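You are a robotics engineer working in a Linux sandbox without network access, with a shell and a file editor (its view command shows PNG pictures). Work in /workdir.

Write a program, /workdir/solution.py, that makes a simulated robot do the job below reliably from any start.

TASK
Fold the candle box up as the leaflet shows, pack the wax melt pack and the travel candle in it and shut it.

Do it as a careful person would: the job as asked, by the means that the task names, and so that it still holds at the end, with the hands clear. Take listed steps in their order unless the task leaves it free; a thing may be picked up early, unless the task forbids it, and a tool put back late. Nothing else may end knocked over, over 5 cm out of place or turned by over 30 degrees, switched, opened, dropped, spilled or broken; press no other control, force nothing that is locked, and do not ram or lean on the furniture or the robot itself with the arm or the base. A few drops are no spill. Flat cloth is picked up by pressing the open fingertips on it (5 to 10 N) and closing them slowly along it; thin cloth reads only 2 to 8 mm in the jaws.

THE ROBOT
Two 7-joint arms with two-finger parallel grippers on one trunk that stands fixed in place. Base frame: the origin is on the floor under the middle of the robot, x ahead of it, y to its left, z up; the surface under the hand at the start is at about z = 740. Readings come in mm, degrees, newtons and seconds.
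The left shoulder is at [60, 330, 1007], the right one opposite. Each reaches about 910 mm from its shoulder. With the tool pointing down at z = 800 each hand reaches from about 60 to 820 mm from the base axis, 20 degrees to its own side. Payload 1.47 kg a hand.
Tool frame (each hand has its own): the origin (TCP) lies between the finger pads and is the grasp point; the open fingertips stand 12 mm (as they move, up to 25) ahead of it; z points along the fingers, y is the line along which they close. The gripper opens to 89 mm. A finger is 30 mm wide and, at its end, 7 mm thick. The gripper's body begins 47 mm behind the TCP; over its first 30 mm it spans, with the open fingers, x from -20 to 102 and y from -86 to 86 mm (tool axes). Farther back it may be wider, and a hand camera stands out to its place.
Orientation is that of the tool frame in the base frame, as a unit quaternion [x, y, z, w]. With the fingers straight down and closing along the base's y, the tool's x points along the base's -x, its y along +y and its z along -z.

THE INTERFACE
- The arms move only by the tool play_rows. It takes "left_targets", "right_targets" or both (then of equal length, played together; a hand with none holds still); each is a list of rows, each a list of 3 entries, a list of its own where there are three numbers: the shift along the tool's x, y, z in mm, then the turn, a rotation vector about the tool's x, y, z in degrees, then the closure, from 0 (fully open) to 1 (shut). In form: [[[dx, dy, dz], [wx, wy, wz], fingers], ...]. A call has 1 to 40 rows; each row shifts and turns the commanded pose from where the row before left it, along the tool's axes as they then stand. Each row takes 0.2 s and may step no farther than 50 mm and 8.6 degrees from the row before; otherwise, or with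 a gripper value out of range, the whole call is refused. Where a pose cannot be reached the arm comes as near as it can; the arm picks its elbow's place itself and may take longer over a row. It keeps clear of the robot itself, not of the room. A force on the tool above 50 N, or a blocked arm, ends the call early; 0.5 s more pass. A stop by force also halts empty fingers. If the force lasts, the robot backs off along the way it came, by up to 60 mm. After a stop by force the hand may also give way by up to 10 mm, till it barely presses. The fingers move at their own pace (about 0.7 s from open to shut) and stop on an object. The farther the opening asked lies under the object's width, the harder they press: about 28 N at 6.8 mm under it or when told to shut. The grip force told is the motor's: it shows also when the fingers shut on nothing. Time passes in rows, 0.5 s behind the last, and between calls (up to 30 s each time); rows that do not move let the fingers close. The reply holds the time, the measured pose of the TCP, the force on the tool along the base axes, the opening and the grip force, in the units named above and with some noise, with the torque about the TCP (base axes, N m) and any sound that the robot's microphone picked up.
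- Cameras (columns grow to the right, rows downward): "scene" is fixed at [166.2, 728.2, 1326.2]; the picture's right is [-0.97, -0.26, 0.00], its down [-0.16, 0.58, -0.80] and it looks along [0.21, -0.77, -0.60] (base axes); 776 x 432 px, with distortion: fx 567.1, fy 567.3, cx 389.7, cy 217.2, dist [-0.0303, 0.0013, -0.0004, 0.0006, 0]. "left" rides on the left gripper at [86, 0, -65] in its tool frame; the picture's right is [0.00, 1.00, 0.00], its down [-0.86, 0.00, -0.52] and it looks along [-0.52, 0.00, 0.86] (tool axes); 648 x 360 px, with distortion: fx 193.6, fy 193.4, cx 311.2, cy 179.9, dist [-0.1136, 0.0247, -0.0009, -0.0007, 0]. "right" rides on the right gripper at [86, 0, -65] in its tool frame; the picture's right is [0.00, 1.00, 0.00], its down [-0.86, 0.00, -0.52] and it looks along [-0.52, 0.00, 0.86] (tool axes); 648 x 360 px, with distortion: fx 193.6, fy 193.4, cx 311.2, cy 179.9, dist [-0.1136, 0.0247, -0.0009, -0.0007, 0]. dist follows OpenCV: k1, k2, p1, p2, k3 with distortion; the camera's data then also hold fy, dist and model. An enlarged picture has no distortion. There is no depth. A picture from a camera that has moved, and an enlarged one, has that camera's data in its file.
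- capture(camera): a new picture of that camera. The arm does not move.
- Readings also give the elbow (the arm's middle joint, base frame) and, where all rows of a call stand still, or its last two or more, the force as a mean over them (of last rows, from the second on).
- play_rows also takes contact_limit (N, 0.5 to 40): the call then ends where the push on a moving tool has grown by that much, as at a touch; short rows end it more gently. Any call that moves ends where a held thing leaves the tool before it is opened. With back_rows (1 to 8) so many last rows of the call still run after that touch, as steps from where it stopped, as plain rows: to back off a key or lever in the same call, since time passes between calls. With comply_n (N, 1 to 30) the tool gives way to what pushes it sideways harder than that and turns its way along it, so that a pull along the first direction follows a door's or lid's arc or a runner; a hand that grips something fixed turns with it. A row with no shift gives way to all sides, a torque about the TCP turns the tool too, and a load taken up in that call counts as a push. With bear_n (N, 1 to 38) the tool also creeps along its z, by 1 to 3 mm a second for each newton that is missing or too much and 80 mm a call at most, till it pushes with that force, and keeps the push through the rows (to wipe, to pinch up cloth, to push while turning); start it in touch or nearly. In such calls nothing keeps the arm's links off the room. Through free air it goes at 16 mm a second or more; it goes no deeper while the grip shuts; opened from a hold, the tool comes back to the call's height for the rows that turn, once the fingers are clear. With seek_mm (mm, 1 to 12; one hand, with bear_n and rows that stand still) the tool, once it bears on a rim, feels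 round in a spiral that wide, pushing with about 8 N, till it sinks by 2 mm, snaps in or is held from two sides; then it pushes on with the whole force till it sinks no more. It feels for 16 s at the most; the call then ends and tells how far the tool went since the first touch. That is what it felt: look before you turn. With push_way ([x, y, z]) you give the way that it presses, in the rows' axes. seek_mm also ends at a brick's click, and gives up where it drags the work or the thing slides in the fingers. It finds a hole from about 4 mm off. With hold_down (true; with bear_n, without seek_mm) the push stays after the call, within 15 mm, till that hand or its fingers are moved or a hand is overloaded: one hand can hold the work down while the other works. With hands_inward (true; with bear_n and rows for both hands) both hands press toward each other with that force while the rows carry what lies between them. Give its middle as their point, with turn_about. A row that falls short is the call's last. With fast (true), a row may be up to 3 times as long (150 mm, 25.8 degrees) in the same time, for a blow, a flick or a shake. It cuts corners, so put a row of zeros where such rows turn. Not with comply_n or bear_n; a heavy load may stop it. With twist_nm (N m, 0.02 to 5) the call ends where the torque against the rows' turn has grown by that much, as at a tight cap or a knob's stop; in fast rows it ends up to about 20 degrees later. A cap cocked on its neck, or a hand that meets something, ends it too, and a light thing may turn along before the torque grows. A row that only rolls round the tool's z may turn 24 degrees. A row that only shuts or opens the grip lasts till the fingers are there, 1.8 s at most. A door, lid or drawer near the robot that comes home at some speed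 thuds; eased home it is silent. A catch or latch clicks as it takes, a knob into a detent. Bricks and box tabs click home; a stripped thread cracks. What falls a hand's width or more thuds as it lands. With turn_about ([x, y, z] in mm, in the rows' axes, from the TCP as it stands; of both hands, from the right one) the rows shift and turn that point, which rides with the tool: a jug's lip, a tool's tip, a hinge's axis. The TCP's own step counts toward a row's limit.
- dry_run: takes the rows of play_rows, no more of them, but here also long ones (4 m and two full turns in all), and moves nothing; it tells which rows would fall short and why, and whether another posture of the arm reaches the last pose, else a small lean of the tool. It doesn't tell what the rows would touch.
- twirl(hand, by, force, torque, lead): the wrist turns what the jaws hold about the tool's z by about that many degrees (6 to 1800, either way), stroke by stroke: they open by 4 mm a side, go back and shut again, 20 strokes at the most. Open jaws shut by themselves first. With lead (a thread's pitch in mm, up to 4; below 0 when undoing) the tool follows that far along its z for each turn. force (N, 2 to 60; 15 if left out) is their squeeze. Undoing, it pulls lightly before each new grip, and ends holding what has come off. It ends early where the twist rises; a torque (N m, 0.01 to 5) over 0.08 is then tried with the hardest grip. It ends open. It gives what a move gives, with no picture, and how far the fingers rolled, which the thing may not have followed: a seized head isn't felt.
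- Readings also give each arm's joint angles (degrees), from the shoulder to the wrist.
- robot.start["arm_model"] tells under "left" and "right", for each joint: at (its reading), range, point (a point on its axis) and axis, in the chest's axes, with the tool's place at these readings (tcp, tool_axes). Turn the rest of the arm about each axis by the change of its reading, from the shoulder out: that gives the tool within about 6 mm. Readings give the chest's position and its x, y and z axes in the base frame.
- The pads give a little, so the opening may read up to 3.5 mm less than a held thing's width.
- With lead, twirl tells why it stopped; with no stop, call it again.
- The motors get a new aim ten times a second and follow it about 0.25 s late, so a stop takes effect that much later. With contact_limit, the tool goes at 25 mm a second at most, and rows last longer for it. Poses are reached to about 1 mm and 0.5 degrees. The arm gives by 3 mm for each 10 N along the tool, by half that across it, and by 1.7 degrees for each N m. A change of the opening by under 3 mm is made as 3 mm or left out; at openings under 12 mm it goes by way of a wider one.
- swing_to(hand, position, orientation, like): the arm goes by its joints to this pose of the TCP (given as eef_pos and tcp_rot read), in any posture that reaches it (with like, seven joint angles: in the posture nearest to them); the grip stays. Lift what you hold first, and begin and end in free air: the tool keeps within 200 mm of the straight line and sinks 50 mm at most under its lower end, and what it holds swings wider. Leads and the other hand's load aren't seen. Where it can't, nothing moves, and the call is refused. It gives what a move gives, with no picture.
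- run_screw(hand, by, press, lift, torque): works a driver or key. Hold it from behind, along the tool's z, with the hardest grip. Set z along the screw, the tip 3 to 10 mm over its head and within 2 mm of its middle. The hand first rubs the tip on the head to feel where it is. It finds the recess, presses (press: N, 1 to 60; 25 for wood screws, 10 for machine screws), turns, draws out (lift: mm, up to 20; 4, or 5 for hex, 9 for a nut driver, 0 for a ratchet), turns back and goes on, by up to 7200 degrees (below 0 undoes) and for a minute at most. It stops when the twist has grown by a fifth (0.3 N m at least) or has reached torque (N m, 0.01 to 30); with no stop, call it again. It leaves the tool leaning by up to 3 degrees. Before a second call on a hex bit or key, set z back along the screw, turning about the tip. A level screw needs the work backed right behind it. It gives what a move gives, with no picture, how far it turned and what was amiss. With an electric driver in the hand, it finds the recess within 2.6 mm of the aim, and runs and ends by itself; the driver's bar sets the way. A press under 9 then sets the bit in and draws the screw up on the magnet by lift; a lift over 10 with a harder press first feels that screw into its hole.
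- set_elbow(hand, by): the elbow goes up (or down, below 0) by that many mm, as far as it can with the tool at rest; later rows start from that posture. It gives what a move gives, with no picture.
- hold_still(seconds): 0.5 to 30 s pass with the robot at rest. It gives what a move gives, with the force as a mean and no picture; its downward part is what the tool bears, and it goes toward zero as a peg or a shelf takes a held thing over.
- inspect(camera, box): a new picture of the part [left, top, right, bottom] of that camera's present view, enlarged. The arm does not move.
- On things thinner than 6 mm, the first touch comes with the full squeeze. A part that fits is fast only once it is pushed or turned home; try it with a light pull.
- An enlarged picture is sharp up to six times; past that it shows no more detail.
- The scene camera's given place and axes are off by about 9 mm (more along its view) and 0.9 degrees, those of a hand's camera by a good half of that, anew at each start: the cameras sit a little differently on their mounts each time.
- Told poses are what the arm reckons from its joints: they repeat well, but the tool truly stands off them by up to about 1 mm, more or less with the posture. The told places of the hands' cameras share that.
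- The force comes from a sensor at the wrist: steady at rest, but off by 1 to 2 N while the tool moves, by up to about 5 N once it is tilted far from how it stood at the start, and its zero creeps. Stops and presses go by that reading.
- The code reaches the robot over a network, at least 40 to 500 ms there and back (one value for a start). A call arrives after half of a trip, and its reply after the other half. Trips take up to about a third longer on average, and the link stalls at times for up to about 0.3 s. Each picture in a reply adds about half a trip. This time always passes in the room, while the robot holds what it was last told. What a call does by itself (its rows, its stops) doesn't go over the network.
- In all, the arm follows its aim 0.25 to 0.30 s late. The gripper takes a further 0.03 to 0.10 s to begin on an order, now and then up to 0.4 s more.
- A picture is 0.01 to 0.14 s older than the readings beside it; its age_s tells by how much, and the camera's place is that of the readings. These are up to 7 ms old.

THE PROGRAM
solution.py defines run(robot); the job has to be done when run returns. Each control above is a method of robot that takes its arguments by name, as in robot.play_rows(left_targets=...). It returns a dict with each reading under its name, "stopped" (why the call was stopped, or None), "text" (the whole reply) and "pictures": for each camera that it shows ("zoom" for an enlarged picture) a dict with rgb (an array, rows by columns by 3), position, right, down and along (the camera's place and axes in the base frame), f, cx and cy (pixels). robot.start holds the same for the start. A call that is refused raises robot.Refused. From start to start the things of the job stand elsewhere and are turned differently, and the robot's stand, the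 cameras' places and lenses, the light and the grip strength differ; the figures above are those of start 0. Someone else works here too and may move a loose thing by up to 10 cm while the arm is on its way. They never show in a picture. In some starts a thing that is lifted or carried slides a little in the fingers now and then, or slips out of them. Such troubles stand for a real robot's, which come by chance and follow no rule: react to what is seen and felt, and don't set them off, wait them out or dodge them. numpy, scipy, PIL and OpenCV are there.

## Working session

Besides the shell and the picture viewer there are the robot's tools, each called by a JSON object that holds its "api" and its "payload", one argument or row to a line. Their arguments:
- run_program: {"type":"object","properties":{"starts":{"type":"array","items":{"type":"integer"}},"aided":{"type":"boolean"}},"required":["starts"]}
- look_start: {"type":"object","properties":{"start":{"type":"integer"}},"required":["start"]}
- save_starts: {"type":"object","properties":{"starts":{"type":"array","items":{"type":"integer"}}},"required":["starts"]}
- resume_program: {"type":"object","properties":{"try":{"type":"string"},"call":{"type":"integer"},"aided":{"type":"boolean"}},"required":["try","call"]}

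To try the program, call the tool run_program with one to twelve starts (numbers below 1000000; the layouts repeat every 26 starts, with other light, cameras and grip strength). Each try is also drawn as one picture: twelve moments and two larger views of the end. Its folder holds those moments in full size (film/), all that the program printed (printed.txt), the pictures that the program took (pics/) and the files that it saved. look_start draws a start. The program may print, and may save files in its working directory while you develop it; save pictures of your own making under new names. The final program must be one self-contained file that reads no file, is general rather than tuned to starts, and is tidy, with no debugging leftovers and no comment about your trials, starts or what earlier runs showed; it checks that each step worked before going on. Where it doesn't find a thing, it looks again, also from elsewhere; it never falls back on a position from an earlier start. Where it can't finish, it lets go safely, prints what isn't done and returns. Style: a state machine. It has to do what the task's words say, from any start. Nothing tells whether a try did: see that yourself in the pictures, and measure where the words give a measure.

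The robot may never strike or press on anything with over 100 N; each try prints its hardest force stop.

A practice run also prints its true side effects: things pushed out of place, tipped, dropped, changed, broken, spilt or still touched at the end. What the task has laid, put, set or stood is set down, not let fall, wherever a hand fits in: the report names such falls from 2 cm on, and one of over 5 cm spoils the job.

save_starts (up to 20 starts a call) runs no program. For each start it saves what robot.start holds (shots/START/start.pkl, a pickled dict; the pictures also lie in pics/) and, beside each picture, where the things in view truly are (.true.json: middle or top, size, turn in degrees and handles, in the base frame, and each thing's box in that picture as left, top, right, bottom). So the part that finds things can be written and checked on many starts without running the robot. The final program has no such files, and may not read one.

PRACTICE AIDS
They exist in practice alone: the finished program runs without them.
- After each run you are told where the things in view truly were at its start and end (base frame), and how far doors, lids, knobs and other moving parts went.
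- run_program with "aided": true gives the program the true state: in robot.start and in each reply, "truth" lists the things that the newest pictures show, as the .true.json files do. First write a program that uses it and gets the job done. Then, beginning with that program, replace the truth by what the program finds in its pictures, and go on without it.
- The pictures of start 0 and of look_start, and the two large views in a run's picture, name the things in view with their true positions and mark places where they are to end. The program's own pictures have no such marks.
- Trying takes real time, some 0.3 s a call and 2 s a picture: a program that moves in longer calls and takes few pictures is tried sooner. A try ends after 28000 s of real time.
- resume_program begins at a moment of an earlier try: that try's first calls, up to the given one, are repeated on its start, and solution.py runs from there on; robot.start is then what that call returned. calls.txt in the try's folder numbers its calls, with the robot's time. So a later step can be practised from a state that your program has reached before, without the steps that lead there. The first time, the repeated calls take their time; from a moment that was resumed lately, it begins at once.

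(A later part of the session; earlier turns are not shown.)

{"api": "run_program", "payload": {
  "starts": [166,167,174,176,180,199,178,191,182,183,196,188],
  "aided": true
}}

```text
start 166: the program ran to its end; ended at 662 s after 352 calls; force stops 0; side effects: none; picture: runs/075_start166/film.png
truly, at the start (base frame, mm): candle box middle [365.0, 159.0, 741.0], turned -149.0 degrees; wax melt pack middle [567.0, -112.0, 752.0], turned 60.0 degrees; candle box inside top [366.0, 157.0, 743.0], turned -149.0 degrees; travel candle middle [575.0, 211.0, 754.0], turned -109.0 degrees; yellow t-shirt middle [390.0, 436.0, 768.0], its own corners (two of the hem, then the upper outer ends) [[327.0, 454.0, 742.0], [356.0, 367.0, 742.0], [386.0, 340.0, 741.0], [346.0, 518.0, 741.0]], the middle of its top edge [490.0, 415.0, 742.0], 20% lying open; folded yellow t-shirt middle [670.0, 427.0, 771.0], turned -89.0 degrees; candle box left front ear middle [397.0, 277.0, 741.0], turned to -0.0 degrees (shut 90.0, open 0.0); candle box right lid wing middle [382.0, -23.0, 741.0], turned to 0.0 degrees (shut 90.0, open 0.0); folded yellow t-shirt middle [680.0, 431.0, 750.0], turned -91.0 degrees; candle box lid flap middle [486.0, -44.0, 741.0], turned to 0.0 degrees (shut 90.0, open 0.0); candle box left side middle [441.0, 204.0, 741.0], turned to -0.0 degrees (shut 90.0, open 0.0); candle box lid middle [448.0, 20.0, 741.0], turned to -0.0 degrees (shut 90.0, open 0.0); candle box right back ear middle [332.0, 42.0, 741.0], turned to 0.0 degrees (shut 90.0, open 0.0); towel middle [419.0, -261.0, 759.0], its own corners [[325.0, -264.0, 741.0], [409.0, -305.0, 741.0], [543.0, -282.0, 741.0], [490.0, -256.0, 772.0]], 20% lying open; candle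 box inner wall middle [299.0, 270.0, 741.0], turned to 0.0 degrees (shut 90.0, open 0.0); candle box wall top middle [310.0, 250.0, 741.0], turned to 0.0 degrees (shut 90.0, open 0.0)
truly, at the end (base frame, mm): candle box middle [483.0, 111.0, 741.0], turned -180.0 degrees; candle box inside top [483.0, 109.0, 743.0], turned -180.0 degrees; candle box wall top middle [482.0, 172.0, 781.0], turned to 86.3 degrees (shut 90.0, open 0.0); candle box lid flap middle [482.0, 164.0, 763.0], turned to 85.1 degrees (shut 90.0, open 0.0); candle box inner wall middle [482.0, 168.0, 762.0], turned to 92.7 degrees (shut 90.0, open 0.0); candle box front wall middle [482.0, 175.0, 761.0], turned to 89.2 degrees (shut 90.0, open 0.0); candle box lid middle [483.0, 104.0, 779.0], turned to 94.1 degrees (shut 90.0, open 0.0); candle box right lid wing middle [417.0, 106.0, 765.0], turned to 87.0 degrees (shut 90.0, open 0.0); candle box right side middle [413.0, 110.0, 761.0], turned to 89.2 degrees (shut 90.0, open 0.0); candle box left lid wing middle [548.0, 106.0, 765.0], turned to 86.9 degrees (shut 90.0, open 0.0); candle box left side middle [552.0, 111.0, 761.0], turned to 89.1 degrees (shut 90.0, open 0.0); candle box back wall middle [483.0, 46.0, 761.0], turned to 86.8 degrees (shut 90.0, open 0.0); candle box left back ear middle [530.0, 50.0, 761.0], turned to 89.2 degrees (shut 90.0, open 0.0); box leaflet middle [741.0, 33.0, 873.0], turned -90.0 degrees; yellow t-shirt middle [390.0, 436.0, 768.0], its own corners (two of the hem, then the upper outer ends) [[327.0, 454.0, 742.0], [356.0, 367.0, 742.0], [386.0, 340.0, 741.0], [346.0, 518.0, 741.0]], the middle of its top edge [490.0, 415.0, 742.0], 20% lying open; towel middle [419.0, -261.0, 759.0], its own corners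 [[325.0, -264.0, 741.0], [409.0, -305.0, 741.0], [543.0, -282.0, 741.0], [490.0, -256.0, 772.0]], 20% lying open
truly, parts that move: candle box left front ear turns from 90 (shut) to 0 (open) degrees: -0 at the start, -0.3 to 141.4 on the way, 89.5 at the end; candle box right lid wing turns from 90 (shut) to 0 (open) degrees: 0 at the start, -0.2 to 101.5 on the way, 87 at the end; candle box lid flap turns from 90 (shut) to 0 (open) degrees: 0 at the start, -0.1 to 109.4 on the way, 85.1 at the end; candle box left side turns from 90 (shut) to 0 (open) degrees: -0 at the start, -0 to 128.1 on the way, 89.1 at the end; candle box lid turns from 90 (shut) to 0 (open) degrees: -0 at the start, -1 to 94.1 on the way, 94.1 at the end; candle box right back ear turns from 90 (shut) to 0 (open) degrees: 0 at the start, 0 to 142 on the way, 89.2 at the end; candle box inner wall turns from 90 (shut) to 0 (open) degrees: 0 at the start, 0 to 121.6 on the way, 92.7 at the end; candle box wall top turns from 90 (shut) to 0 (open) degrees: 0 at the start, -0.1 to 88 on the way, 86.3 at the end
The box is folded, packed and shut.

start 167: the program ran to its end; ended at 670 s after 331 calls; force stops 0; side effects: none; picture: runs/075_start167/film.png
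truly, at the start (base frame, mm): candle box middle [427.0, 68.0, 741.0], turned -176.0 degrees; wax melt pack middle [583.0, -178.0, 752.0], turned -92.0 degrees; candle box inside top [427.0, 66.0, 743.0], turned -176.0 degrees; travel candle middle [569.0, 170.0, 754.0], turned -93.0 degrees; pink tray middle [680.0, -373.0, 754.0], turned -90.0 degrees; towel middle [419.0, -311.0, 759.0], its own corners [[326.0, -314.0, 741.0], [409.0, -355.0, 741.0], [543.0, -332.0, 741.0], [490.0, -306.0, 772.0]], 20% lying open; candle box lid flap middle [442.0, -168.0, 741.0], turned to 0.0 degrees (shut 90.0, open 0.0); candle box left lid wing middle [516.0, -92.0, 741.0], turned to 0.0 degrees (shut 90.0, open 0.0); candle box inner wall middle [418.0, 197.0, 741.0], turned to 0.0 degrees (shut 90.0, open 0.0); candle box wall top middle [420.0, 174.0, 741.0], turned to 0.0 degrees (shut 90.0, open 0.0); box leaflet middle [745.0, -3.0, 873.0], turned -90.0 degrees; candle box front wall middle [421.0, 151.0, 741.0], turned to -0.0 degrees (shut 90.0, open 0.0); candle box lid middle [437.0, -94.0, 741.0], turned to -0.0 degrees (shut 90.0, open 0.0); candle box right front ear middle [333.0, 147.0, 741.0], turned to -0.0 degrees (shut 90.0, open 0.0); yellow t-shirt middle [390.0, 386.0, 768.0], its own corners (two of the hem, then the upper outer ends) [[327.0, 404.0, 742.0], [356.0, 317.0, 742.0], [386.0, 290.0, 741.0], [346.0, 468.0, 741.0]], the middle of its top edge [490.0, 365.0, 742.0], 20% lying open; candle box left front ear middle [509.0, 158.0, 741.0], turned to -0.0 degrees (shut 90.0, open 0.0)
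truly, at the end (base frame, mm): candle box middle [482.0, 64.0, 741.0], turned -179.0 degrees; candle box inside top [482.0, 62.0, 743.0], turned -179.0 degrees; candle box wall top middle [481.0, 125.0, 781.0], turned to 85.4 degrees (shut 90.0, open 0.0); candle box lid flap middle [482.0, 117.0, 764.0], turned to 85.4 degrees (shut 90.0, open 0.0); candle box inner wall middle [482.0, 121.0, 762.0], turned to 93.5 degrees (shut 90.0, open 0.0); candle box front wall middle [481.0, 128.0, 761.0], turned to 89.2 degrees (shut 90.0, open 0.0); candle box lid middle [483.0, 57.0, 780.0], turned to 93.8 degrees (shut 90.0, open 0.0); candle box right lid wing middle [417.0, 58.0, 766.0], turned to 86.9 degrees (shut 90.0, open 0.0); candle box right side middle [413.0, 63.0, 761.0], turned to 89.1 degrees (shut 90.0, open 0.0); candle box left lid wing middle [548.0, 60.0, 766.0], turned to 86.9 degrees (shut 90.0, open 0.0); candle box left side middle [552.0, 65.0, 761.0], turned to 89.1 degrees (shut 90.0, open 0.0); candle box back wall middle [484.0, -1.0, 761.0], turned to 86.8 degrees (shut 90.0, open 0.0); candle box left back ear middle [530.0, 4.0, 761.0], turned to 89.2 degrees (shut 90.0, open 0.0); box leaflet middle [745.0, -3.0, 873.0], turned -90.0 degrees; yellow t-shirt middle [390.0, 386.0, 768.0], its own corners (two of the hem, then the upper outer ends) [[327.0, 404.0, 742.0], [356.0, 317.0, 742.0], [386.0, 290.0, 741.0], [346.0, 468.0, 741.0]], the middle of its top edge [490.0, 365.0, 742.0], 20% lying open; towel middle [419.0, -311.0, 759.0], its own corners [[326.0, -314.0, 741.0], [409.0, -355.0, 741.0], [543.0, -332.0, 741.0], [490.0, -306.0, 772.0]], 20% lying open
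truly, parts that move: candle box lid flap turns from 90 (shut) to 0 (open) degrees: 0 at the start, 0 to 108.3 on the way, 85.4 at the end; candle box left lid wing turns from 90 (shut) to 0 (open) degrees: 0 at the start, -0.5 to 95.3 on the way, 86.9 at the end; candle box inner wall turns from 90 (shut) to 0 (open) degrees: 0 at the start, 0 to 121.6 on the way, 93.5 at the end; candle box wall top turns from 90 (shut) to 0 (open) degrees: 0 at the start, -0.1 to 87.2 on the way, 85.4 at the end; candle box front wall turns from 90 (shut) to 0 (open) degrees: -0 at the start, -0.3 to 91.5 on the way, 89.2 at the end; candle box lid turns from 90 (shut) to 0 (open) degrees: -0 at the start, -0.4 to 93.8 on the way, 93.8 at the end; candle box right front ear turns from 90 (shut) to 0 (open) degrees: -0 at the start, -0.1 to 143 on the way, 89.5 at the end; candle box left front ear turns from 90 (shut) to 0 (open) degrees: -0 at the start, -0.2 to 141.5 on the way, 89.5 at the end
The box is folded, packed and shut.

start 174: the program ran to its end; ended at 664 s after 348 calls; force stops 0; side effects: none; picture: runs/075_start174/film.png
truly, at the start (base frame, mm): candle box middle [400.0, 145.0, 741.0], turned 157.0 degrees; wax melt pack middle [543.0, -49.0, 752.0], turned 14.0 degrees; candle box inside top [399.0, 143.0, 743.0], turned 157.0 degrees; travel candle middle [568.0, 206.0, 754.0], turned -63.0 degrees; candle box left lid wing middle [407.0, -38.0, 741.0], turned to 0.0 degrees (shut 90.0, open 0.0); candle box left back ear middle [448.0, 34.0, 741.0], turned to 0.0 degrees (shut 90.0, open 0.0); candle box lid middle [336.0, -5.0, 741.0], turned to -0.0 degrees (shut 90.0, open 0.0); candle box lid flap middle [307.0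, -73.0, 741.0], turned to 0.0 degrees (shut 90.0, open 0.0); candle box back wall middle [367.0, 67.0, 741.0], turned to -0.0 degrees (shut 90.0, open 0.0); candle box left side middle [481.0, 110.0, 741.0], turned to -0.0 degrees (shut 90.0, open 0.0); towel middle [419.0, -261.0, 759.0], its own corners [[326.0, -264.0, 741.0], [409.0, -305.0, 741.0], [543.0, -282.0, 741.0], [490.0, -256.0, 772.0]], 20% lying open; candle box right lid wing middle [262.0, 24.0, 741.0], turned to 0.0 degrees (shut 90.0, open 0.0); yellow t-shirt middle [390.0, 436.0, 768.0], its own corners (two of the hem, then the upper outer ends) [[327.0, 454.0, 742.0], [356.0, 367.0, 742.0], [386.0, 340.0, 741.0], [346.0, 518.0, 741.0]], the middle of its top edge [490.0, 415.0, 742.0], 20% lying open; candle box inner wall middle [450.0, 263.0, 741.0], turned to 0.0 degrees (shut 90.0, open 0.0); candle box wall top middle [441.0, 243.0, 741.0], turned to -0.0 degrees (shut 90.0, open 0.0); box leaflet middle [750.0, 22.0, 873.0], turned -90.0 degrees
truly, at the end (base frame, mm): candle box middle [484.0, 112.0, 741.0], turned -179.0 degrees; candle box inside top [484.0, 110.0, 743.0], turned -179.0 degrees; candle box wall top middle [483.0, 173.0, 781.0], turned to 86.4 degrees (shut 90.0, open 0.0); candle box lid flap middle [484.0, 165.0, 763.0], turned to 85.1 degrees (shut 90.0, open 0.0); candle box inner wall middle [483.0, 169.0, 762.0], turned to 92.5 degrees (shut 90.0, open 0.0); candle box front wall middle [483.0, 176.0, 761.0], turned to 89.2 degrees (shut 90.0, open 0.0); candle box lid middle [484.0, 105.0, 779.0], turned to 94.2 degrees (shut 90.0, open 0.0); candle box right lid wing middle [419.0, 106.0, 765.0], turned to 87.0 degrees (shut 90.0, open 0.0); candle box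 right side middle [415.0, 111.0, 761.0], turned to 89.2 degrees (shut 90.0, open 0.0); candle box left lid wing middle [550.0, 108.0, 765.0], turned to 86.9 degrees (shut 90.0, open 0.0); candle box left side middle [554.0, 113.0, 761.0], turned to 89.2 degrees (shut 90.0, open 0.0); candle box back wall middle [485.0, 47.0, 761.0], turned to 86.8 degrees (shut 90.0, open 0.0); candle box left back ear middle [532.0, 52.0, 761.0], turned to 89.2 degrees (shut 90.0, open 0.0); box leaflet middle [750.0, 22.0, 873.0], turned -90.0 degrees; yellow t-shirt middle [390.0, 436.0, 768.0], its own corners (two of the hem, then the upper outer ends) [[327.0, 454.0, 742.0], [355.0, 367.0, 742.0], [386.0, 340.0, 741.0], [346.0, 518.0, 741.0]], the middle of its top edge [490.0, 415.0, 742.0], 20% lying open; towel middle [419.0, -261.0, 759.0], its own corners [[326.0, -264.0, 741.0], [409.0, -305.0, 741.0], [543.0, -282.0, 741.0], [490.0, -256.0, 772.0]], 20% lying open
truly, parts that move: candle box left lid wing turns from 90 (shut) to 0 (open) degrees: 0 at the start, -0.3 to 95.4 on the way, 86.9 at the end; candle box left back ear turns from 90 (shut) to 0 (open) degrees: 0 at the start, -0.7 to 141.3 on the way, 89.2 at the end; candle box lid turns from 90 (shut) to 0 (open) degrees: -0 at the start, -0.3 to 94.2 on the way, 94.2 at the end; candle box lid flap turns from 90 (shut) to 0 (open) degrees: 0 at the start, -0.2 to 109.3 on the way, 85.1 at the end; candle box back wall turns from 90 (shut) to 0 (open) degrees: -0 at the start, -0.9 to 90.7 on the way, 86.8 at the end; candle box left side turns from 90 (shut) to 0 (open) degrees: -0 at the start, -0 to 128.1 on the way, 89.2 at the end; candle box right lid wing turns from 90 (shut) to 0 (open) degrees: 0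 at the start, 0 to 99.6 on the way, 87 at the end; candle box inner wall turns from 90 (shut) to 0 (open) degrees: 0 at the start, 0 to 121.4 on the way, 92.5 at the end
The box is folded, packed and shut.

start 176: the program ran to its end; ended at 690 s after 339 calls; force stops 0; side effects: none; picture: runs/075_start176/film.png
truly, at the start (base frame, mm): candle box middle [422.0, 12.0, 741.0], turned 5.0 degrees; wax melt pack middle [611.0, -189.0, 752.0], turned -74.0 degrees; candle box inside top [422.0, 14.0, 743.0], turned 5.0 degrees; travel candle middle [589.0, 127.0, 754.0], turned -82.0 degrees; candle box inner wall middle [434.0, -117.0, 741.0], turned to 0.0 degrees (shut 90.0, open 0.0); candle box wall top middle [432.0, -94.0, 741.0], turned to -0.0 degrees (shut 90.0, open 0.0); candle box lid middle [407.0, 173.0, 741.0], turned to 0.0 degrees (shut 90.0, open 0.0); candle box lid flap middle [400.0, 247.0, 741.0], turned to 0.0 degrees (shut 90.0, open 0.0); candle box front wall middle [430.0, -72.0, 741.0], turned to -0.0 degrees (shut 90.0, open 0.0); candle box right lid wing middle [485.0, 183.0, 741.0], turned to 0.0 degrees (shut 90.0, open 0.0); towel middle [469.0, -311.0, 759.0], its own corners [[376.0, -314.0, 741.0], [459.0, -355.0, 741.0], [593.0, -332.0, 741.0], [540.0, -306.0, 772.0]], 20% lying open; candle box left lid wing middle [328.0, 169.0, 741.0], turned to 0.0 degrees (shut 90.0, open 0.0); candle box left front ear middle [342.0, -81.0, 741.0], turned to -0.0 degrees (shut 90.0, open 0.0); candle box right front ear middle [518.0, -64.0, 741.0], turned to -0.0 degrees (shut 90.0, open 0.0); candle box back wall middle [414.0, 95.0, 741.0], turned to -0.0 degrees (shut 90.0, open 0.0); yellow t-shirt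 middle [440.0, 386.0, 768.0], its own corners (two of the hem, then the upper outer ends) [[377.0, 404.0, 742.0], [406.0, 317.0, 742.0], [436.0, 290.0, 741.0], [396.0, 468.0, 741.0]], the middle of its top edge [540.0, 365.0, 742.0], 21% lying open
truly, at the end (base frame, mm): candle box middle [486.0, -22.0, 741.0], turned 0.0 degrees; candle box inside top [486.0, -20.0, 743.0], turned 0.0 degrees; candle box wall top middle [486.0, -83.0, 781.0], turned to 85.5 degrees (shut 90.0, open 0.0); candle box lid flap middle [486.0, -75.0, 765.0], turned to 85.6 degrees (shut 90.0, open 0.0); candle box inner wall middle [486.0, -79.0, 762.0], turned to 93.4 degrees (shut 90.0, open 0.0); candle box front wall middle [486.0, -87.0, 761.0], turned to 89.2 degrees (shut 90.0, open 0.0); candle box lid middle [486.0, -15.0, 780.0], turned to 93.6 degrees (shut 90.0, open 0.0); candle box left lid wing middle [421.0, -17.0, 766.0], turned to 86.9 degrees (shut 90.0, open 0.0); candle box left side middle [417.0, -22.0, 761.0], turned to 89.0 degrees (shut 90.0, open 0.0); candle box right lid wing middle [551.0, -18.0, 766.0], turned to 86.9 degrees (shut 90.0, open 0.0); candle box right side middle [555.0, -22.0, 761.0], turned to 89.0 degrees (shut 90.0, open 0.0); candle box back wall middle [486.0, 43.0, 761.0], turned to 86.7 degrees (shut 90.0, open 0.0); candle box right back ear middle [533.0, 39.0, 761.0], turned to 89.2 degrees (shut 90.0, open 0.0); towel middle [469.0, -311.0, 759.0], its own corners [[376.0, -314.0, 741.0], [459.0, -355.0, 741.0], [593.0, -332.0, 741.0], [540.0, -306.0, 772.0]], 20% lying open; box leaflet middle [795.0, -3.0, 873.0], turned -91.0 degrees; yellow t-shirt middle [440.0, 386.0, 768.0], its own corners (two of the hem, then the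 upper outer ends) [[377.0, 404.0, 742.0], [406.0, 317.0, 742.0], [436.0, 290.0, 741.0], [396.0, 468.0, 741.0]], the middle of its top edge [540.0, 365.0, 742.0], 21% lying open
truly, parts that move: candle box inner wall turns from 90 (shut) to 0 (open) degrees: 0 at the start, 0 to 121.8 on the way, 93.4 at the end; candle box wall top turns from 90 (shut) to 0 (open) degrees: -0 at the start, -0.1 to 87.3 on the way, 85.5 at the end; candle box lid turns from 90 (shut) to 0 (open) degrees: 0 at the start, -0.8 to 93.6 on the way, 93.6 at the end; candle box lid flap turns from 90 (shut) to 0 (open) degrees: 0 at the start, -0.2 to 107.7 on the way, 85.6 at the end; candle box front wall turns from 90 (shut) to 0 (open) degrees: -0 at the start, -0.6 to 91.6 on the way, 89.2 at the end; candle box right lid wing turns from 90 (shut) to 0 (open) degrees: 0 at the start, -0.5 to 95.5 on the way, 86.9 at the end; candle box left lid wing turns from 90 (shut) to 0 (open) degrees: 0 at the start, 0 to 96.1 on the way, 86.9 at the end; candle box left front ear turns from 90 (shut) to 0 (open) degrees: -0 at the start, -0 to 142.2 on the way, 89.5 at the end
The box is folded, packed and shut.

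start 180: the program ran to its end; ended at 703 s after 326 calls; force stops 0; side effects: none; picture: runs/075_start180/film.png
truly, at the start (base frame, mm): candle box middle [554.0, 69.0, 741.0], turned 148.0 degrees; wax melt pack middle [642.0, -103.0, 752.0], turned -30.0 degrees; candle box inside top [553.0, 68.0, 743.0], turned 148.0 degrees; travel candle middle [676.0, 211.0, 754.0], turned -79.0 degrees; candle box right lid wing middle [400.0, -29.0, 741.0], turned to 0.0 degrees (shut 90.0, open 0.0); candle box lid flap middle [429.0, -131.0, 741.0], turned to 0.0 degrees (shut 90.0, open 0.0); candle box lid middle [468.0, -68.0, 741.0], turned to -0.0 degrees (shut 90.0, open 0.0); candle box right side middle [479.0, 116.0, 741.0], turned to 0.0 degrees (shut 90.0, open 0.0); candle box right front ear middle [524.0, 188.0, 741.0], turned to -0.0 degrees (shut 90.0, open 0.0); candle box right back ear middle [435.0, 46.0, 741.0], turned to 0.0 degrees (shut 90.0, open 0.0); candle box left lid wing middle [534.0, -112.0, 741.0], turned to 0.0 degrees (shut 90.0, open 0.0); candle box back wall middle [510.0, -2.0, 741.0], turned to -0.0 degrees (shut 90.0, open 0.0); towel middle [519.0, -261.0, 759.0], its own corners [[425.0, -264.0, 741.0], [509.0, -305.0, 741.0], [643.0, -282.0, 741.0], [590.0, -256.0, 772.0]], 20% lying open; candle box front wall middle [599.0, 140.0, 741.0], turned to -0.0 degrees (shut 90.0, open 0.0); candle box left back ear middle [585.0, -48.0, 741.0], turned to 0.0 degrees (shut 90.0, open 0.0); candle box wall top middle [611.0, 160.0, 741.0], turned to 0.0 degrees (shut 90.0, open 0.0)
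truly, at the end (base frame, mm): candle box middle [482.0, 114.0, 741.0], turned -179.0 degrees; candle box inside top [482.0, 113.0, 743.0], turned -179.0 degrees; candle box wall top middle [480.0, 176.0, 781.0], turned to 85.3 degrees (shut 90.0, open 0.0); candle box lid flap middle [480.0, 167.0, 764.0], turned to 85.4 degrees (shut 90.0, open 0.0); candle box inner wall middle [480.0, 172.0, 762.0], turned to 93.6 degrees (shut 90.0, open 0.0); candle box front wall middle [480.0, 179.0, 761.0], turned to 89.2 degrees (shut 90.0, open 0.0); candle box lid middle [482.0, 107.0, 780.0], turned to 93.9 degrees (shut 90.0, open 0.0); candle box right lid wing middle [416.0, 108.0, 765.0], turned to 86.9 degrees (shut 90.0, open 0.0); candle box right side middle [412.0, 113.0, 761.0], turned to 89.1 degrees (shut 90.0, open 0.0); candle box left lid wing middle [547.0, 111.0, 765.0], turned to 86.9 degrees (shut 90.0, open 0.0); candle box left side middle [551.0, 116.0, 761.0], turned to 89.1 degrees (shut 90.0, open 0.0); candle box back wall middle [483.0, 49.0, 761.0], turned to 86.8 degrees (shut 90.0, open 0.0); candle box left back ear middle [530.0, 54.0, 761.0], turned to 89.3 degrees (shut 90.0, open 0.0); yellow t-shirt middle [490.0, 436.0, 768.0], its own corners (two of the hem, then the upper outer ends) [[427.0, 454.0, 742.0], [456.0, 367.0, 742.0], [486.0, 340.0, 741.0], [446.0, 518.0, 741.0]], the middle of its top edge [590.0, 415.0, 742.0], 20% lying open; towel middle [519.0, -261.0, 759.0], its own corners [[425.0, -264.0, 741.0], [509.0, -305.0, 741.0], [643.0, -282.0, 741.0], [590.0, -256.0, 772.0]], 20% lying open; box leaflet middle [845.0, 47.0, 873.0], turned -90.0 degrees
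truly, parts that move: candle box right lid wing turns from 90 (shut) to 0 (open) degrees: 0 at the start, 0 to 100.9 on the way, 86.9 at the end; candle box lid flap turns from 90 (shut) to 0 (open) degrees: 0 at the start, 0 to 109.2 on the way, 85.4 at the end; candle box lid turns from 90 (shut) to 0 (open) degrees: -0 at the start, -0.2 to 93.9 on the way, 93.9 at the end; candle box right side turns from 90 (shut) to 0 (open) degrees: 0 at the start, 0 to 126.3 on the way, 89.1 at the end; candle box right front ear turns from 90 (shut) to 0 (open) degrees: -0 at the start, -0.1 to 143.3 on the way, 89.5 at the end; candle box right back ear turns from 90 (shut) to 0 (open) degrees: 0 at the start, 0 to 142.6 on the way, 89.3 at the end; candle box left lid wing turns from 90 (shut) to 0 (open) degrees: 0 at the start, -0.5 to 95.2 on the way, 86.9 at the end; candle box back wall turns from 90 (shut) to 0 (open) degrees: -0 at the start, -0.5 to 90.7 on the way, 86.8 at the end
The box is folded, packed and shut.

start 199: the program ran to its end; ended at 717 s after 329 calls; force stops 0; side effects: none; picture: runs/075_start199/film.png
truly, at the start (base frame, mm): candle box middle [496.0, 76.0, 741.0], turned 166.0 degrees; wax melt pack middle [678.0, -72.0, 752.0], turned 152.0 degrees; candle box inside top [496.0, 74.0, 743.0], turned 166.0 degrees; travel candle middle [679.0, 178.0, 754.0], turned -119.0 degrees; candle box lid flap middle [438.0, -153.0, 741.0], turned to 0.0 degrees (shut 90.0, open 0.0); candle box lid middle [456.0, -81.0, 741.0], turned to -0.0 degrees (shut 90.0, open 0.0); towel middle [519.0, -261.0, 759.0], its own corners [[426.0, -264.0, 741.0], [509.0, -305.0, 741.0], [643.0, -282.0, 741.0], [590.0, -256.0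, 772.0]], 20% lying open; candle box right lid wing middle [379.0, -65.0, 741.0], turned to 0.0 degrees (shut 90.0, open 0.0); candle box left lid wing middle [532.0, -103.0, 741.0], turned to 0.0 degrees (shut 90.0, open 0.0); candle box right front ear middle [431.0, 180.0, 741.0], turned to -0.0 degrees (shut 90.0, open 0.0); candle box back wall middle [476.0, -5.0, 741.0], turned to -0.0 degrees (shut 90.0, open 0.0); candle box right back ear middle [390.0, 17.0, 741.0], turned to 0.0 degrees (shut 90.0, open 0.0); candle box left back ear middle [562.0, -26.0, 741.0], turned to 0.0 degrees (shut 90.0, open 0.0); candle box inner wall middle [528.0, 201.0, 741.0], turned to 0.0 degrees (shut 90.0, open 0.0); candle box wall top middle [522.0, 179.0, 741.0], turned to 0.0 degrees (shut 90.0, open 0.0); candle box right side middle [410.0, 98.0, 741.0], turned to 0.0 degrees (shut 90.0, open 0.0)
truly, at the end (base frame, mm): candle box middle [484.0, 110.0, 741.0], turned 180.0 degrees; candle box inside top [484.0, 108.0, 743.0], turned 180.0 degrees; candle box wall top middle [485.0, 171.0, 781.0], turned to 86.4 degrees (shut 90.0, open 0.0); candle box lid flap middle [485.0, 163.0, 764.0], turned to 85.5 degrees (shut 90.0, open 0.0); candle box inner wall middle [485.0, 167.0, 762.0], turned to 92.6 degrees (shut 90.0, open 0.0); candle box front wall middle [485.0, 174.0, 761.0], turned to 89.2 degrees (shut 90.0, open 0.0); candle box lid middle [484.0, 103.0, 780.0], turned to 93.7 degrees (shut 90.0, open 0.0); candle box right lid wing middle [419.0, 106.0, 766.0], turned to 86.9 degrees (shut 90.0, open 0.0); candle box right side middle [415.0, 110.0, 761.0], turned to 89.0 degrees (shut 90.0, open 0.0); candle box left lid wing middle [549.0, 105.0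, 766.0], turned to 86.9 degrees (shut 90.0, open 0.0); candle box left side middle [554.0, 109.0, 761.0], turned to 89.0 degrees (shut 90.0, open 0.0); candle box back wall middle [484.0, 45.0, 761.0], turned to 86.7 degrees (shut 90.0, open 0.0); candle box left back ear middle [531.0, 48.0, 761.0], turned to 89.2 degrees (shut 90.0, open 0.0); yellow t-shirt middle [490.0, 436.0, 768.0], its own corners (two of the hem, then the upper outer ends) [[427.0, 454.0, 742.0], [456.0, 367.0, 742.0], [486.0, 340.0, 741.0], [446.0, 518.0, 741.0]], the middle of its top edge [590.0, 415.0, 742.0], 20% lying open; towel middle [519.0, -261.0, 759.0], its own corners [[426.0, -264.0, 741.0], [509.0, -305.0, 741.0], [643.0, -282.0, 741.0], [590.0, -256.0, 772.0]], 20% lying open; box leaflet middle [847.0, 23.0, 873.0], turned -89.0 degrees
truly, parts that move: candle box lid flap turns from 90 (shut) to 0 (open) degrees: 0 at the start, -0.2 to 108.5 on the way, 85.5 at the end; candle box lid turns from 90 (shut) to 0 (open) degrees: -0 at the start, -1.4 to 93.7 on the way, 93.7 at the end; candle box right lid wing turns from 90 (shut) to 0 (open) degrees: 0 at the start, 0 to 96 on the way, 86.9 at the end; candle box left lid wing turns from 90 (shut) to 0 (open) degrees: 0 at the start, -0.8 to 95 on the way, 86.9 at the end; candle box right front ear turns from 90 (shut) to 0 (open) degrees: -0 at the start, -0.1 to 142.3 on the way, 89.5 at the end; candle box back wall turns from 90 (shut) to 0 (open) degrees: -0 at the start, -0.9 to 90.7 on the way, 86.7 at the end; candle box right back ear turns from 90 (shut) to 0 (open) degrees: 0 at the start, 0 to 142.8 on the way, 89.2 at the end; candle box left back ear turns from 90 (shut) to 0 (open) degrees: 0 at the start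, 0 to 142 on the way, 89.2 at the end
The box is folded, packed and shut.

start 178: the program ran to its end; ended at 651 s after 334 calls; force stops 0; side effects: none; picture: runs/075_start178/film.png
truly, at the start (base frame, mm): candle box middle [498.0, 96.0, 741.0], turned 147.0 degrees; wax melt pack middle [613.0, -71.0, 752.0], turned 13.0 degrees; candle box inside top [497.0, 94.0, 743.0], turned 147.0 degrees; travel candle middle [621.0, 241.0, 754.0], turned -96.0 degrees; candle box left lid wing middle [473.0, -85.0, 741.0], turned to 0.0 degrees (shut 90.0, open 0.0); candle box lid flap middle [368.0, -102.0, 741.0], turned to 0.0 degrees (shut 90.0, open 0.0); candle box lid middle [409.0, -40.0, 741.0], turned to 0.0 degrees (shut 90.0, open 0.0); towel middle [469.0, -261.0, 759.0], its own corners [[375.0, -264.0, 741.0], [459.0, -305.0, 741.0], [593.0, -282.0, 741.0], [540.0, -256.0, 772.0]], 20% lying open; candle box left back ear middle [526.0, -22.0, 741.0], turned to 0.0 degrees (shut 90.0, open 0.0); candle box back wall middle [452.0, 26.0, 741.0], turned to -0.0 degrees (shut 90.0, open 0.0); candle box right lid wing middle [342.0, 1.0, 741.0], turned to 0.0 degrees (shut 90.0, open 0.0); candle box right back ear middle [379.0, 75.0, 741.0], turned to 0.0 degrees (shut 90.0, open 0.0); candle box left side middle [572.0, 47.0, 741.0], turned to -0.0 degrees (shut 90.0, open 0.0); candle box right front ear middle [471.0, 215.0, 741.0], turned to -0.0 degrees (shut 90.0, open 0.0); candle box right side middle [424.0, 144.0, 741.0], turned to 0.0 degrees (shut 90.0, open 0.0); yellow t-shirt middle [440.0, 436.0, 768.0], its own corners (two of the hem, then the upper outer ends) [[377.0, 454.0, 742.0], [406.0, 367.0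, 742.0], [436.0, 340.0, 741.0], [396.0, 518.0, 741.0]], the middle of its top edge [540.0, 415.0, 742.0], 20% lying open
truly, at the end (base frame, mm): candle box middle [489.0, 113.0, 741.0], turned -179.0 degrees; candle box inside top [489.0, 111.0, 743.0], turned -179.0 degrees; candle box wall top middle [488.0, 174.0, 781.0], turned to 85.7 degrees (shut 90.0, open 0.0); candle box lid flap middle [488.0, 166.0, 765.0], turned to 85.6 degrees (shut 90.0, open 0.0); candle box inner wall middle [488.0, 170.0, 762.0], turned to 93.2 degrees (shut 90.0, open 0.0); candle box front wall middle [488.0, 177.0, 761.0], turned to 89.2 degrees (shut 90.0, open 0.0); candle box lid middle [489.0, 106.0, 780.0], turned to 93.6 degrees (shut 90.0, open 0.0); candle box right lid wing middle [424.0, 107.0, 766.0], turned to 86.9 degrees (shut 90.0, open 0.0); candle box right side middle [420.0, 112.0, 761.0], turned to 89.0 degrees (shut 90.0, open 0.0); candle box left lid wing middle [554.0, 109.0, 766.0], turned to 86.9 degrees (shut 90.0, open 0.0); candle box left side middle [558.0, 114.0, 761.0], turned to 89.0 degrees (shut 90.0, open 0.0); candle box back wall middle [490.0, 48.0, 761.0], turned to 86.7 degrees (shut 90.0, open 0.0); candle box left back ear middle [537.0, 53.0, 761.0], turned to 89.2 degrees (shut 90.0, open 0.0); box leaflet middle [779.0, 55.0, 873.0], turned -87.0 degrees; yellow t-shirt middle [440.0, 436.0, 768.0], its own corners (two of the hem, then the upper outer ends) [[377.0, 454.0, 742.0], [406.0, 367.0, 742.0], [436.0, 340.0, 741.0], [396.0, 518.0, 741.0]], the middle of its top edge [540.0, 415.0, 742.0], 20% lying open; towel middle [469.0, -261.0, 759.0], its own corners [[375.0, -264.0, 741.0], [459.0, -305.0, 741.0], [593.0,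 -282.0, 741.0], [540.0, -256.0, 772.0]], 20% lying open
truly, parts that move: candle box left lid wing turns from 90 (shut) to 0 (open) degrees: 0 at the start, -0.3 to 95.6 on the way, 86.9 at the end; candle box lid flap turns from 90 (shut) to 0 (open) degrees: 0 at the start, -0.5 to 107.9 on the way, 85.6 at the end; candle box lid turns from 90 (shut) to 0 (open) degrees: 0 at the start, -1.2 to 93.6 on the way, 93.6 at the end; candle box left back ear turns from 90 (shut) to 0 (open) degrees: 0 at the start, -0.4 to 141.6 on the way, 89.2 at the end; candle box back wall turns from 90 (shut) to 0 (open) degrees: -0 at the start, -0.9 to 90.7 on the way, 86.7 at the end; candle box right lid wing turns from 90 (shut) to 0 (open) degrees: 0 at the start, -0.2 to 98.8 on the way, 86.9 at the end; candle box right back ear turns from 90 (shut) to 0 (open) degrees: 0 at the start, 0 to 142.9 on the way, 89.2 at the end; candle box left side turns from 90 (shut) to 0 (open) degrees: -0 at the start, -0 to 128.9 on the way, 89 at the end
The box is folded, packed and shut.

start 191: the program ran to its end; ended at 753 s after 333 calls; force stops 0; side effects: none; picture: runs/075_start191/film.png
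truly, at the start (base frame, mm): candle box middle [362.0, -7.0, 741.0], turned 165.0 degrees; wax melt pack middle [560.0, -187.0, 752.0], turned 152.0 degrees; candle box inside top [361.0, -8.0, 743.0], turned 165.0 degrees; travel candle middle [579.0, 110.0, 754.0], turned -65.0 degrees; towel middle [419.0, -361.0, 759.0], its own corners [[326.0, -364.0, 741.0], [409.0, -405.0, 741.0], [543.0, -382.0, 741.0], [490.0, -356.0, 772.0]], 20% lying open; candle box left lid wing middle [397.0, -186.0, 741.0], turned to 0.0 degrees (shut 90.0, open 0.0); candle box left back ear middle [426.0, -109.0, 741.0], turned to 0.0 degrees (shut 90.0, open 0.0); candle box lid flap middle [302.0, -235.0, 741.0], turned to 0.0 degrees (shut 90.0, open 0.0); candle box lid middle [321.0, -164.0, 741.0], turned to 0.0 degrees (shut 90.0, open 0.0); yellow t-shirt middle [390.0, 336.0, 768.0], its own corners (two of the hem, then the upper outer ends) [[327.0, 354.0, 742.0], [356.0, 267.0, 742.0], [386.0, 240.0, 741.0], [346.0, 418.0, 741.0]], the middle of its top edge [490.0, 315.0, 742.0], 20% lying open; candle box back wall middle [341.0, -88.0, 741.0], turned to -0.0 degrees (shut 90.0, open 0.0); candle box inner wall middle [394.0, 118.0, 741.0], turned to 0.0 degrees (shut 90.0, open 0.0); candle box left side middle [447.0, -29.0, 741.0], turned to -0.0 degrees (shut 90.0, open 0.0); candle box wall top middle [388.0, 96.0, 741.0], turned to 0.0 degrees (shut 90.0, open 0.0); box leaflet middle [745.0, -69.0, 873.0], turned -88.0 degrees; candle box front wall middle [383.0, 74.0, 741.0], turned to -0.0 degrees (shut 90.0, open 0.0)
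truly, at the end (base frame, mm): candle box middle [484.0, 9.0, 741.0], turned 179.0 degrees; candle box inside top [484.0, 7.0, 743.0], turned 179.0 degrees; candle box wall top middle [485.0, 70.0, 781.0], turned to 86.0 degrees (shut 90.0, open 0.0); candle box lid flap middle [485.0, 62.0, 764.0], turned to 85.2 degrees (shut 90.0, open 0.0); candle box inner wall middle [485.0, 66.0, 762.0], turned to 92.9 degrees (shut 90.0, open 0.0); candle box front wall middle [485.0, 73.0, 761.0], turned to 89.2 degrees (shut 90.0, open 0.0); candle box lid middle [484.0, 2.0, 780.0], turned to 94.1 degrees (shut 90.0, open 0.0); candle box right lid wing middle [419.0, 5.0, 765.0], turned to 86.9 degrees (shut 90.0, open 0.0); candle box right side middle [415.0, 10.0, 761.0], turned to 89.1 degrees (shut 90.0, open 0.0); candle box left lid wing middle [549.0, 3.0, 765.0], turned to 86.9 degrees (shut 90.0, open 0.0); candle box left side middle [553.0, 8.0, 761.0], turned to 89.1 degrees (shut 90.0, open 0.0); candle box back wall middle [483.0, -56.0, 761.0], turned to 86.8 degrees (shut 90.0, open 0.0); candle box left back ear middle [530.0, -53.0, 761.0], turned to 89.2 degrees (shut 90.0, open 0.0); box leaflet middle [745.0, -69.0, 873.0], turned -88.0 degrees; yellow t-shirt middle [390.0, 336.0, 768.0], its own corners (two of the hem, then the upper outer ends) [[327.0, 354.0, 742.0], [356.0, 267.0, 742.0], [386.0, 240.0, 741.0], [346.0, 418.0, 741.0]], the middle of its top edge [490.0, 315.0, 742.0], 20% lying open; towel middle [419.0, -361.0, 759.0], its own corners [[326.0, -364.0, 741.0], [409.0, -405.0, 741.0], [543.0, -382.0, 741.0], [490.0, -356.0, 772.0]], 20% lying open
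truly, parts that move: candle box left lid wing turns from 90 (shut) to 0 (open) degrees: 0 at the start, -0.4 to 94.7 on the way, 86.9 at the end; candle box left back ear turns from 90 (shut) to 0 (open) degrees: 0 at the start, 0 to 142.1 on the way, 89.2 at the end; candle box lid flap turns from 90 (shut) to 0 (open) degrees: 0 at the start, 0 to 108.6 on the way, 85.2 at the end; candle box lid turns from 90 (shut) to 0 (open) degrees: 0 at the start, -2.1 to 94.1 on the way, 94.1 at the end; candle box back wall turns from 90 (shut) to 0 (open) degrees: -0 at the start, -0.6 to 90.7 on the way, 86.8 at the end; candle box inner wall turns from 90 (shut) to 0 (open) degrees: 0 at the start, 0 to 122 on the way, 92.9 at the end; candle box left side turns from 90 (shut) to 0 (open) degrees: -0 at the start, -0 to 127.7 on the way, 89.1 at the end; candle box wall top turns from 90 (shut) to 0 (open) degrees: 0 at the start, -0.1 to 87.8 on the way, 86 at the end
The box is folded, packed and shut.

start 182: the program ran to its end; ended at 669 s after 364 calls; force stops 0; side effects: none; picture: runs/075_start182/film.png
truly, at the start (base frame, mm): candle box middle [325.0, 135.0, 741.0], turned -172.0 degrees; wax melt pack middle [508.0, -74.0, 752.0], turned -130.0 degrees; candle box inside top [325.0, 133.0, 743.0], turned -172.0 degrees; travel candle middle [535.0, 172.0, 754.0], turned -81.0 degrees; candle box lid middle [347.0, -26.0, 741.0], turned to -0.0 degrees (shut 90.0, open 0.0); candle box lid flap middle [358.0, -99.0, 741.0], turned to 0.0 degrees (shut 90.0, open 0.0); candle box left lid wing middle [426.0, -17.0, 741.0], turned to 0.0 degrees (shut 90.0, open 0.0); candle box left front ear middle [401.0, 231.0, 741.0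], turned to -0.0 degrees (shut 90.0, open 0.0); candle box inner wall middle [307.0, 263.0, 741.0], turned to 0.0 degrees (shut 90.0, open 0.0); candle box wall top middle [310.0, 241.0, 741.0], turned to 0.0 degrees (shut 90.0, open 0.0); candle box front wall middle [313.0, 218.0, 741.0], turned to -0.0 degrees (shut 90.0, open 0.0); yellow t-shirt middle [340.0, 436.0, 768.0], its own corners (two of the hem, then the upper outer ends) [[277.0, 454.0, 742.0], [306.0, 367.0, 742.0], [336.0, 340.0, 741.0], [296.0, 518.0, 741.0]], the middle of its top edge [440.0, 415.0, 742.0], 20% lying open; candle box right lid wing middle [270.0, -39.0, 741.0], turned to 0.0 degrees (shut 90.0, open 0.0); candle box back wall middle [337.0, 52.0, 741.0], turned to -0.0 degrees (shut 90.0, open 0.0); candle box left back ear middle [424.0, 65.0, 741.0], turned to 0.0 degrees (shut 90.0, open 0.0); candle box left side middle [413.0, 147.0, 741.0], turned to -0.0 degrees (shut 90.0, open 0.0)
truly, at the end (base frame, mm): candle box middle [456.0, 110.0, 741.0], turned 180.0 degrees; candle box inside top [456.0, 108.0, 743.0], turned 180.0 degrees; candle box wall top middle [457.0, 171.0, 781.0], turned to 85.7 degrees (shut 90.0, open 0.0); candle box lid flap middle [457.0, 163.0, 763.0], turned to 85.2 degrees (shut 90.0, open 0.0); candle box inner wall middle [457.0, 167.0, 762.0], turned to 93.3 degrees (shut 90.0, open 0.0); candle box front wall middle [457.0, 174.0, 761.0], turned to 89.2 degrees (shut 90.0, open 0.0); candle box lid middle [456.0, 103.0, 780.0], turned to 94.1 degrees (shut 90.0, open 0.0); candle box right lid wing middle [391.0, 106.0, 765.0], turned to 86.9 degrees (shut 90.0, open 0.0); candle box right side middle [387.0, 110.0, 761.0], turned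 to 89.1 degrees (shut 90.0, open 0.0); candle box left lid wing middle [522.0, 105.0, 765.0], turned to 86.9 degrees (shut 90.0, open 0.0); candle box left side middle [526.0, 109.0, 761.0], turned to 89.1 degrees (shut 90.0, open 0.0); candle box back wall middle [456.0, 45.0, 761.0], turned to 86.8 degrees (shut 90.0, open 0.0); candle box left back ear middle [503.0, 48.0, 761.0], turned to 89.2 degrees (shut 90.0, open 0.0); box leaflet middle [688.0, 72.0, 873.0], turned -91.0 degrees; yellow t-shirt middle [340.0, 436.0, 768.0], its own corners (two of the hem, then the upper outer ends) [[277.0, 454.0, 742.0], [306.0, 367.0, 742.0], [336.0, 340.0, 741.0], [296.0, 518.0, 741.0]], the middle of its top edge [440.0, 415.0, 742.0], 20% lying open; folded yellow t-shirt middle [620.0, 427.0, 771.0], turned -89.0 degrees
truly, parts that move: candle box lid turns from 90 (shut) to 0 (open) degrees: -0 at the start, -0.7 to 94.1 on the way, 94.1 at the end; candle box lid flap turns from 90 (shut) to 0 (open) degrees: 0 at the start, -0.1 to 109.4 on the way, 85.2 at the end; candle box left lid wing turns from 90 (shut) to 0 (open) degrees: 0 at the start, -0.1 to 95.4 on the way, 86.9 at the end; candle box left front ear turns from 90 (shut) to 0 (open) degrees: -0 at the start, -0.1 to 142 on the way, 89.5 at the end; candle box inner wall turns from 90 (shut) to 0 (open) degrees: 0 at the start, 0 to 121.7 on the way, 93.3 at the end; candle box wall top turns from 90 (shut) to 0 (open) degrees: 0 at the start, -0.1 to 86.8 on the way, 85.7 at the end; candle box front wall turns from 90 (shut) to 0 (open) degrees: -0 at the start, -2.4 to 91.7 on the way, 89.2 at the end; candle box right lid wing turns from 90 (shut) to 0 (open) degrees: 0 at the start, 0 to 98.1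 on the way, 86.9 at the end
pack_wax: the wax melt pack was not found.
The box is folded, packed and shut.

start 183: the program ran to its end; ended at 706 s after 336 calls; force stops 0; side effects: none; picture: runs/075_start183/film.png
truly, at the start (base frame, mm): candle box middle [428.0, 170.0, 741.0], turned 177.0 degrees; wax melt pack middle [539.0, -69.0, 752.0], turned -20.0 degrees; candle box inside top [428.0, 168.0, 743.0], turned 177.0 degrees; travel candle middle [565.0, 193.0, 754.0], turned -109.0 degrees; candle box left lid wing middle [499.0, 1.0, 741.0], turned to 0.0 degrees (shut 90.0, open 0.0); candle box lid flap middle [417.0, -66.0, 741.0], turned to 0.0 degrees (shut 90.0, open 0.0); candle box lid middle [420.0, 8.0, 741.0], turned to -0.0 degrees (shut 90.0, open 0.0); candle box left back ear middle [512.0, 83.0, 741.0], turned to 0.0 degrees (shut 90.0, open 0.0); yellow t-shirt middle [390.0, 436.0, 768.0], its own corners (two of the hem, then the upper outer ends) [[327.0, 454.0, 742.0], [356.0, 367.0, 742.0], [386.0, 340.0, 741.0], [346.0, 518.0, 741.0]], the middle of its top edge [490.0, 415.0, 742.0], 21% lying open; candle box right lid wing middle [341.0, 9.0, 741.0], turned to 0.0 degrees (shut 90.0, open 0.0); candle box back wall middle [424.0, 86.0, 741.0], turned to -0.0 degrees (shut 90.0, open 0.0); towel middle [419.0, -261.0, 759.0], its own corners [[326.0, -264.0, 741.0], [409.0, -305.0, 741.0], [543.0, -282.0, 741.0], [490.0, -256.0, 772.0]], 20% lying open; candle box inner wall middle [434.0, 299.0, 741.0], turned to 0.0 degrees (shut 90.0, open 0.0); candle box wall top middle [433.0, 276.0, 741.0], turned to 0.0 degrees (shut 90.0, open 0.0); candle box front wall middle [432.0, 254.0, 741.0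], turned to -0.0 degrees (shut 90.0, open 0.0); box leaflet middle [730.0, 80.0, 873.0], turned -91.0 degrees
truly, at the end (base frame, mm): candle box middle [484.0, 111.0, 741.0], turned -180.0 degrees; candle box inside top [484.0, 109.0, 743.0], turned -180.0 degrees; candle box wall top middle [484.0, 172.0, 781.0], turned to 85.8 degrees (shut 90.0, open 0.0); candle box lid flap middle [484.0, 163.0, 764.0], turned to 85.7 degrees (shut 90.0, open 0.0); candle box inner wall middle [484.0, 168.0, 762.0], turned to 93.1 degrees (shut 90.0, open 0.0); candle box front wall middle [484.0, 175.0, 761.0], turned to 89.2 degrees (shut 90.0, open 0.0); candle box lid middle [484.0, 104.0, 780.0], turned to 93.6 degrees (shut 90.0, open 0.0); candle box right side middle [415.0, 110.0, 761.0], turned to 89.0 degrees (shut 90.0, open 0.0); candle box left lid wing middle [550.0, 107.0, 766.0], turned to 86.9 degrees (shut 90.0, open 0.0); candle box left side middle [554.0, 111.0, 761.0], turned to 89.0 degrees (shut 90.0, open 0.0); candle box back wall middle [485.0, 46.0, 761.0], turned to 86.8 degrees (shut 90.0, open 0.0); candle box left back ear middle [532.0, 50.0, 761.0], turned to 89.2 degrees (shut 90.0, open 0.0); box leaflet middle [730.0, 80.0, 873.0], turned -91.0 degrees; yellow t-shirt middle [390.0, 436.0, 768.0], its own corners (two of the hem, then the upper outer ends) [[327.0, 454.0, 742.0], [356.0, 367.0, 742.0], [386.0, 340.0, 741.0], [346.0, 518.0, 741.0]], the middle of its top edge [490.0, 415.0, 742.0], 21% lying open; towel middle [419.0, -261.0, 759.0], its own corners [[326.0, -264.0, 741.0], [409.0, -305.0, 741.0], [543.0, -282.0, 741.0], [490.0, -256.0, 772.0]], 20% lying open; folded yellow t-shirt middle [670.0, 428.0, 771.0], turned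 -89.0 degrees
truly, parts that move: candle box left lid wing turns from 90 (shut) to 0 (open) degrees: 0 at the start, -0.2 to 94.8 on the way, 86.9 at the end; candle box lid flap turns from 90 (shut) to 0 (open) degrees: 0 at the start, -0.1 to 109.7 on the way, 85.7 at the end; candle box lid turns from 90 (shut) to 0 (open) degrees: -0 at the start, -2.2 to 93.6 on the way, 93.6 at the end; candle box left back ear turns from 90 (shut) to 0 (open) degrees: 0 at the start, 0 to 142 on the way, 89.2 at the end; candle box right lid wing turns from 90 (shut) to 0 (open) degrees: 0 at the start, 0 to 98.9 on the way, 86.9 at the end; candle box back wall turns from 90 (shut) to 0 (open) degrees: -0 at the start, -0.9 to 90.7 on the way, 86.8 at the end; candle box inner wall turns from 90 (shut) to 0 (open) degrees: 0 at the start, 0 to 121.9 on the way, 93.1 at the end; candle box wall top turns from 90 (shut) to 0 (open) degrees: 0 at the start, -0.1 to 87.6 on the way, 85.8 at the end
The box is folded, packed and shut.

start 196: the program ran to its end; ended at 661 s after 336 calls; force stops 0; side effects: none; picture: runs/075_start196/film.png
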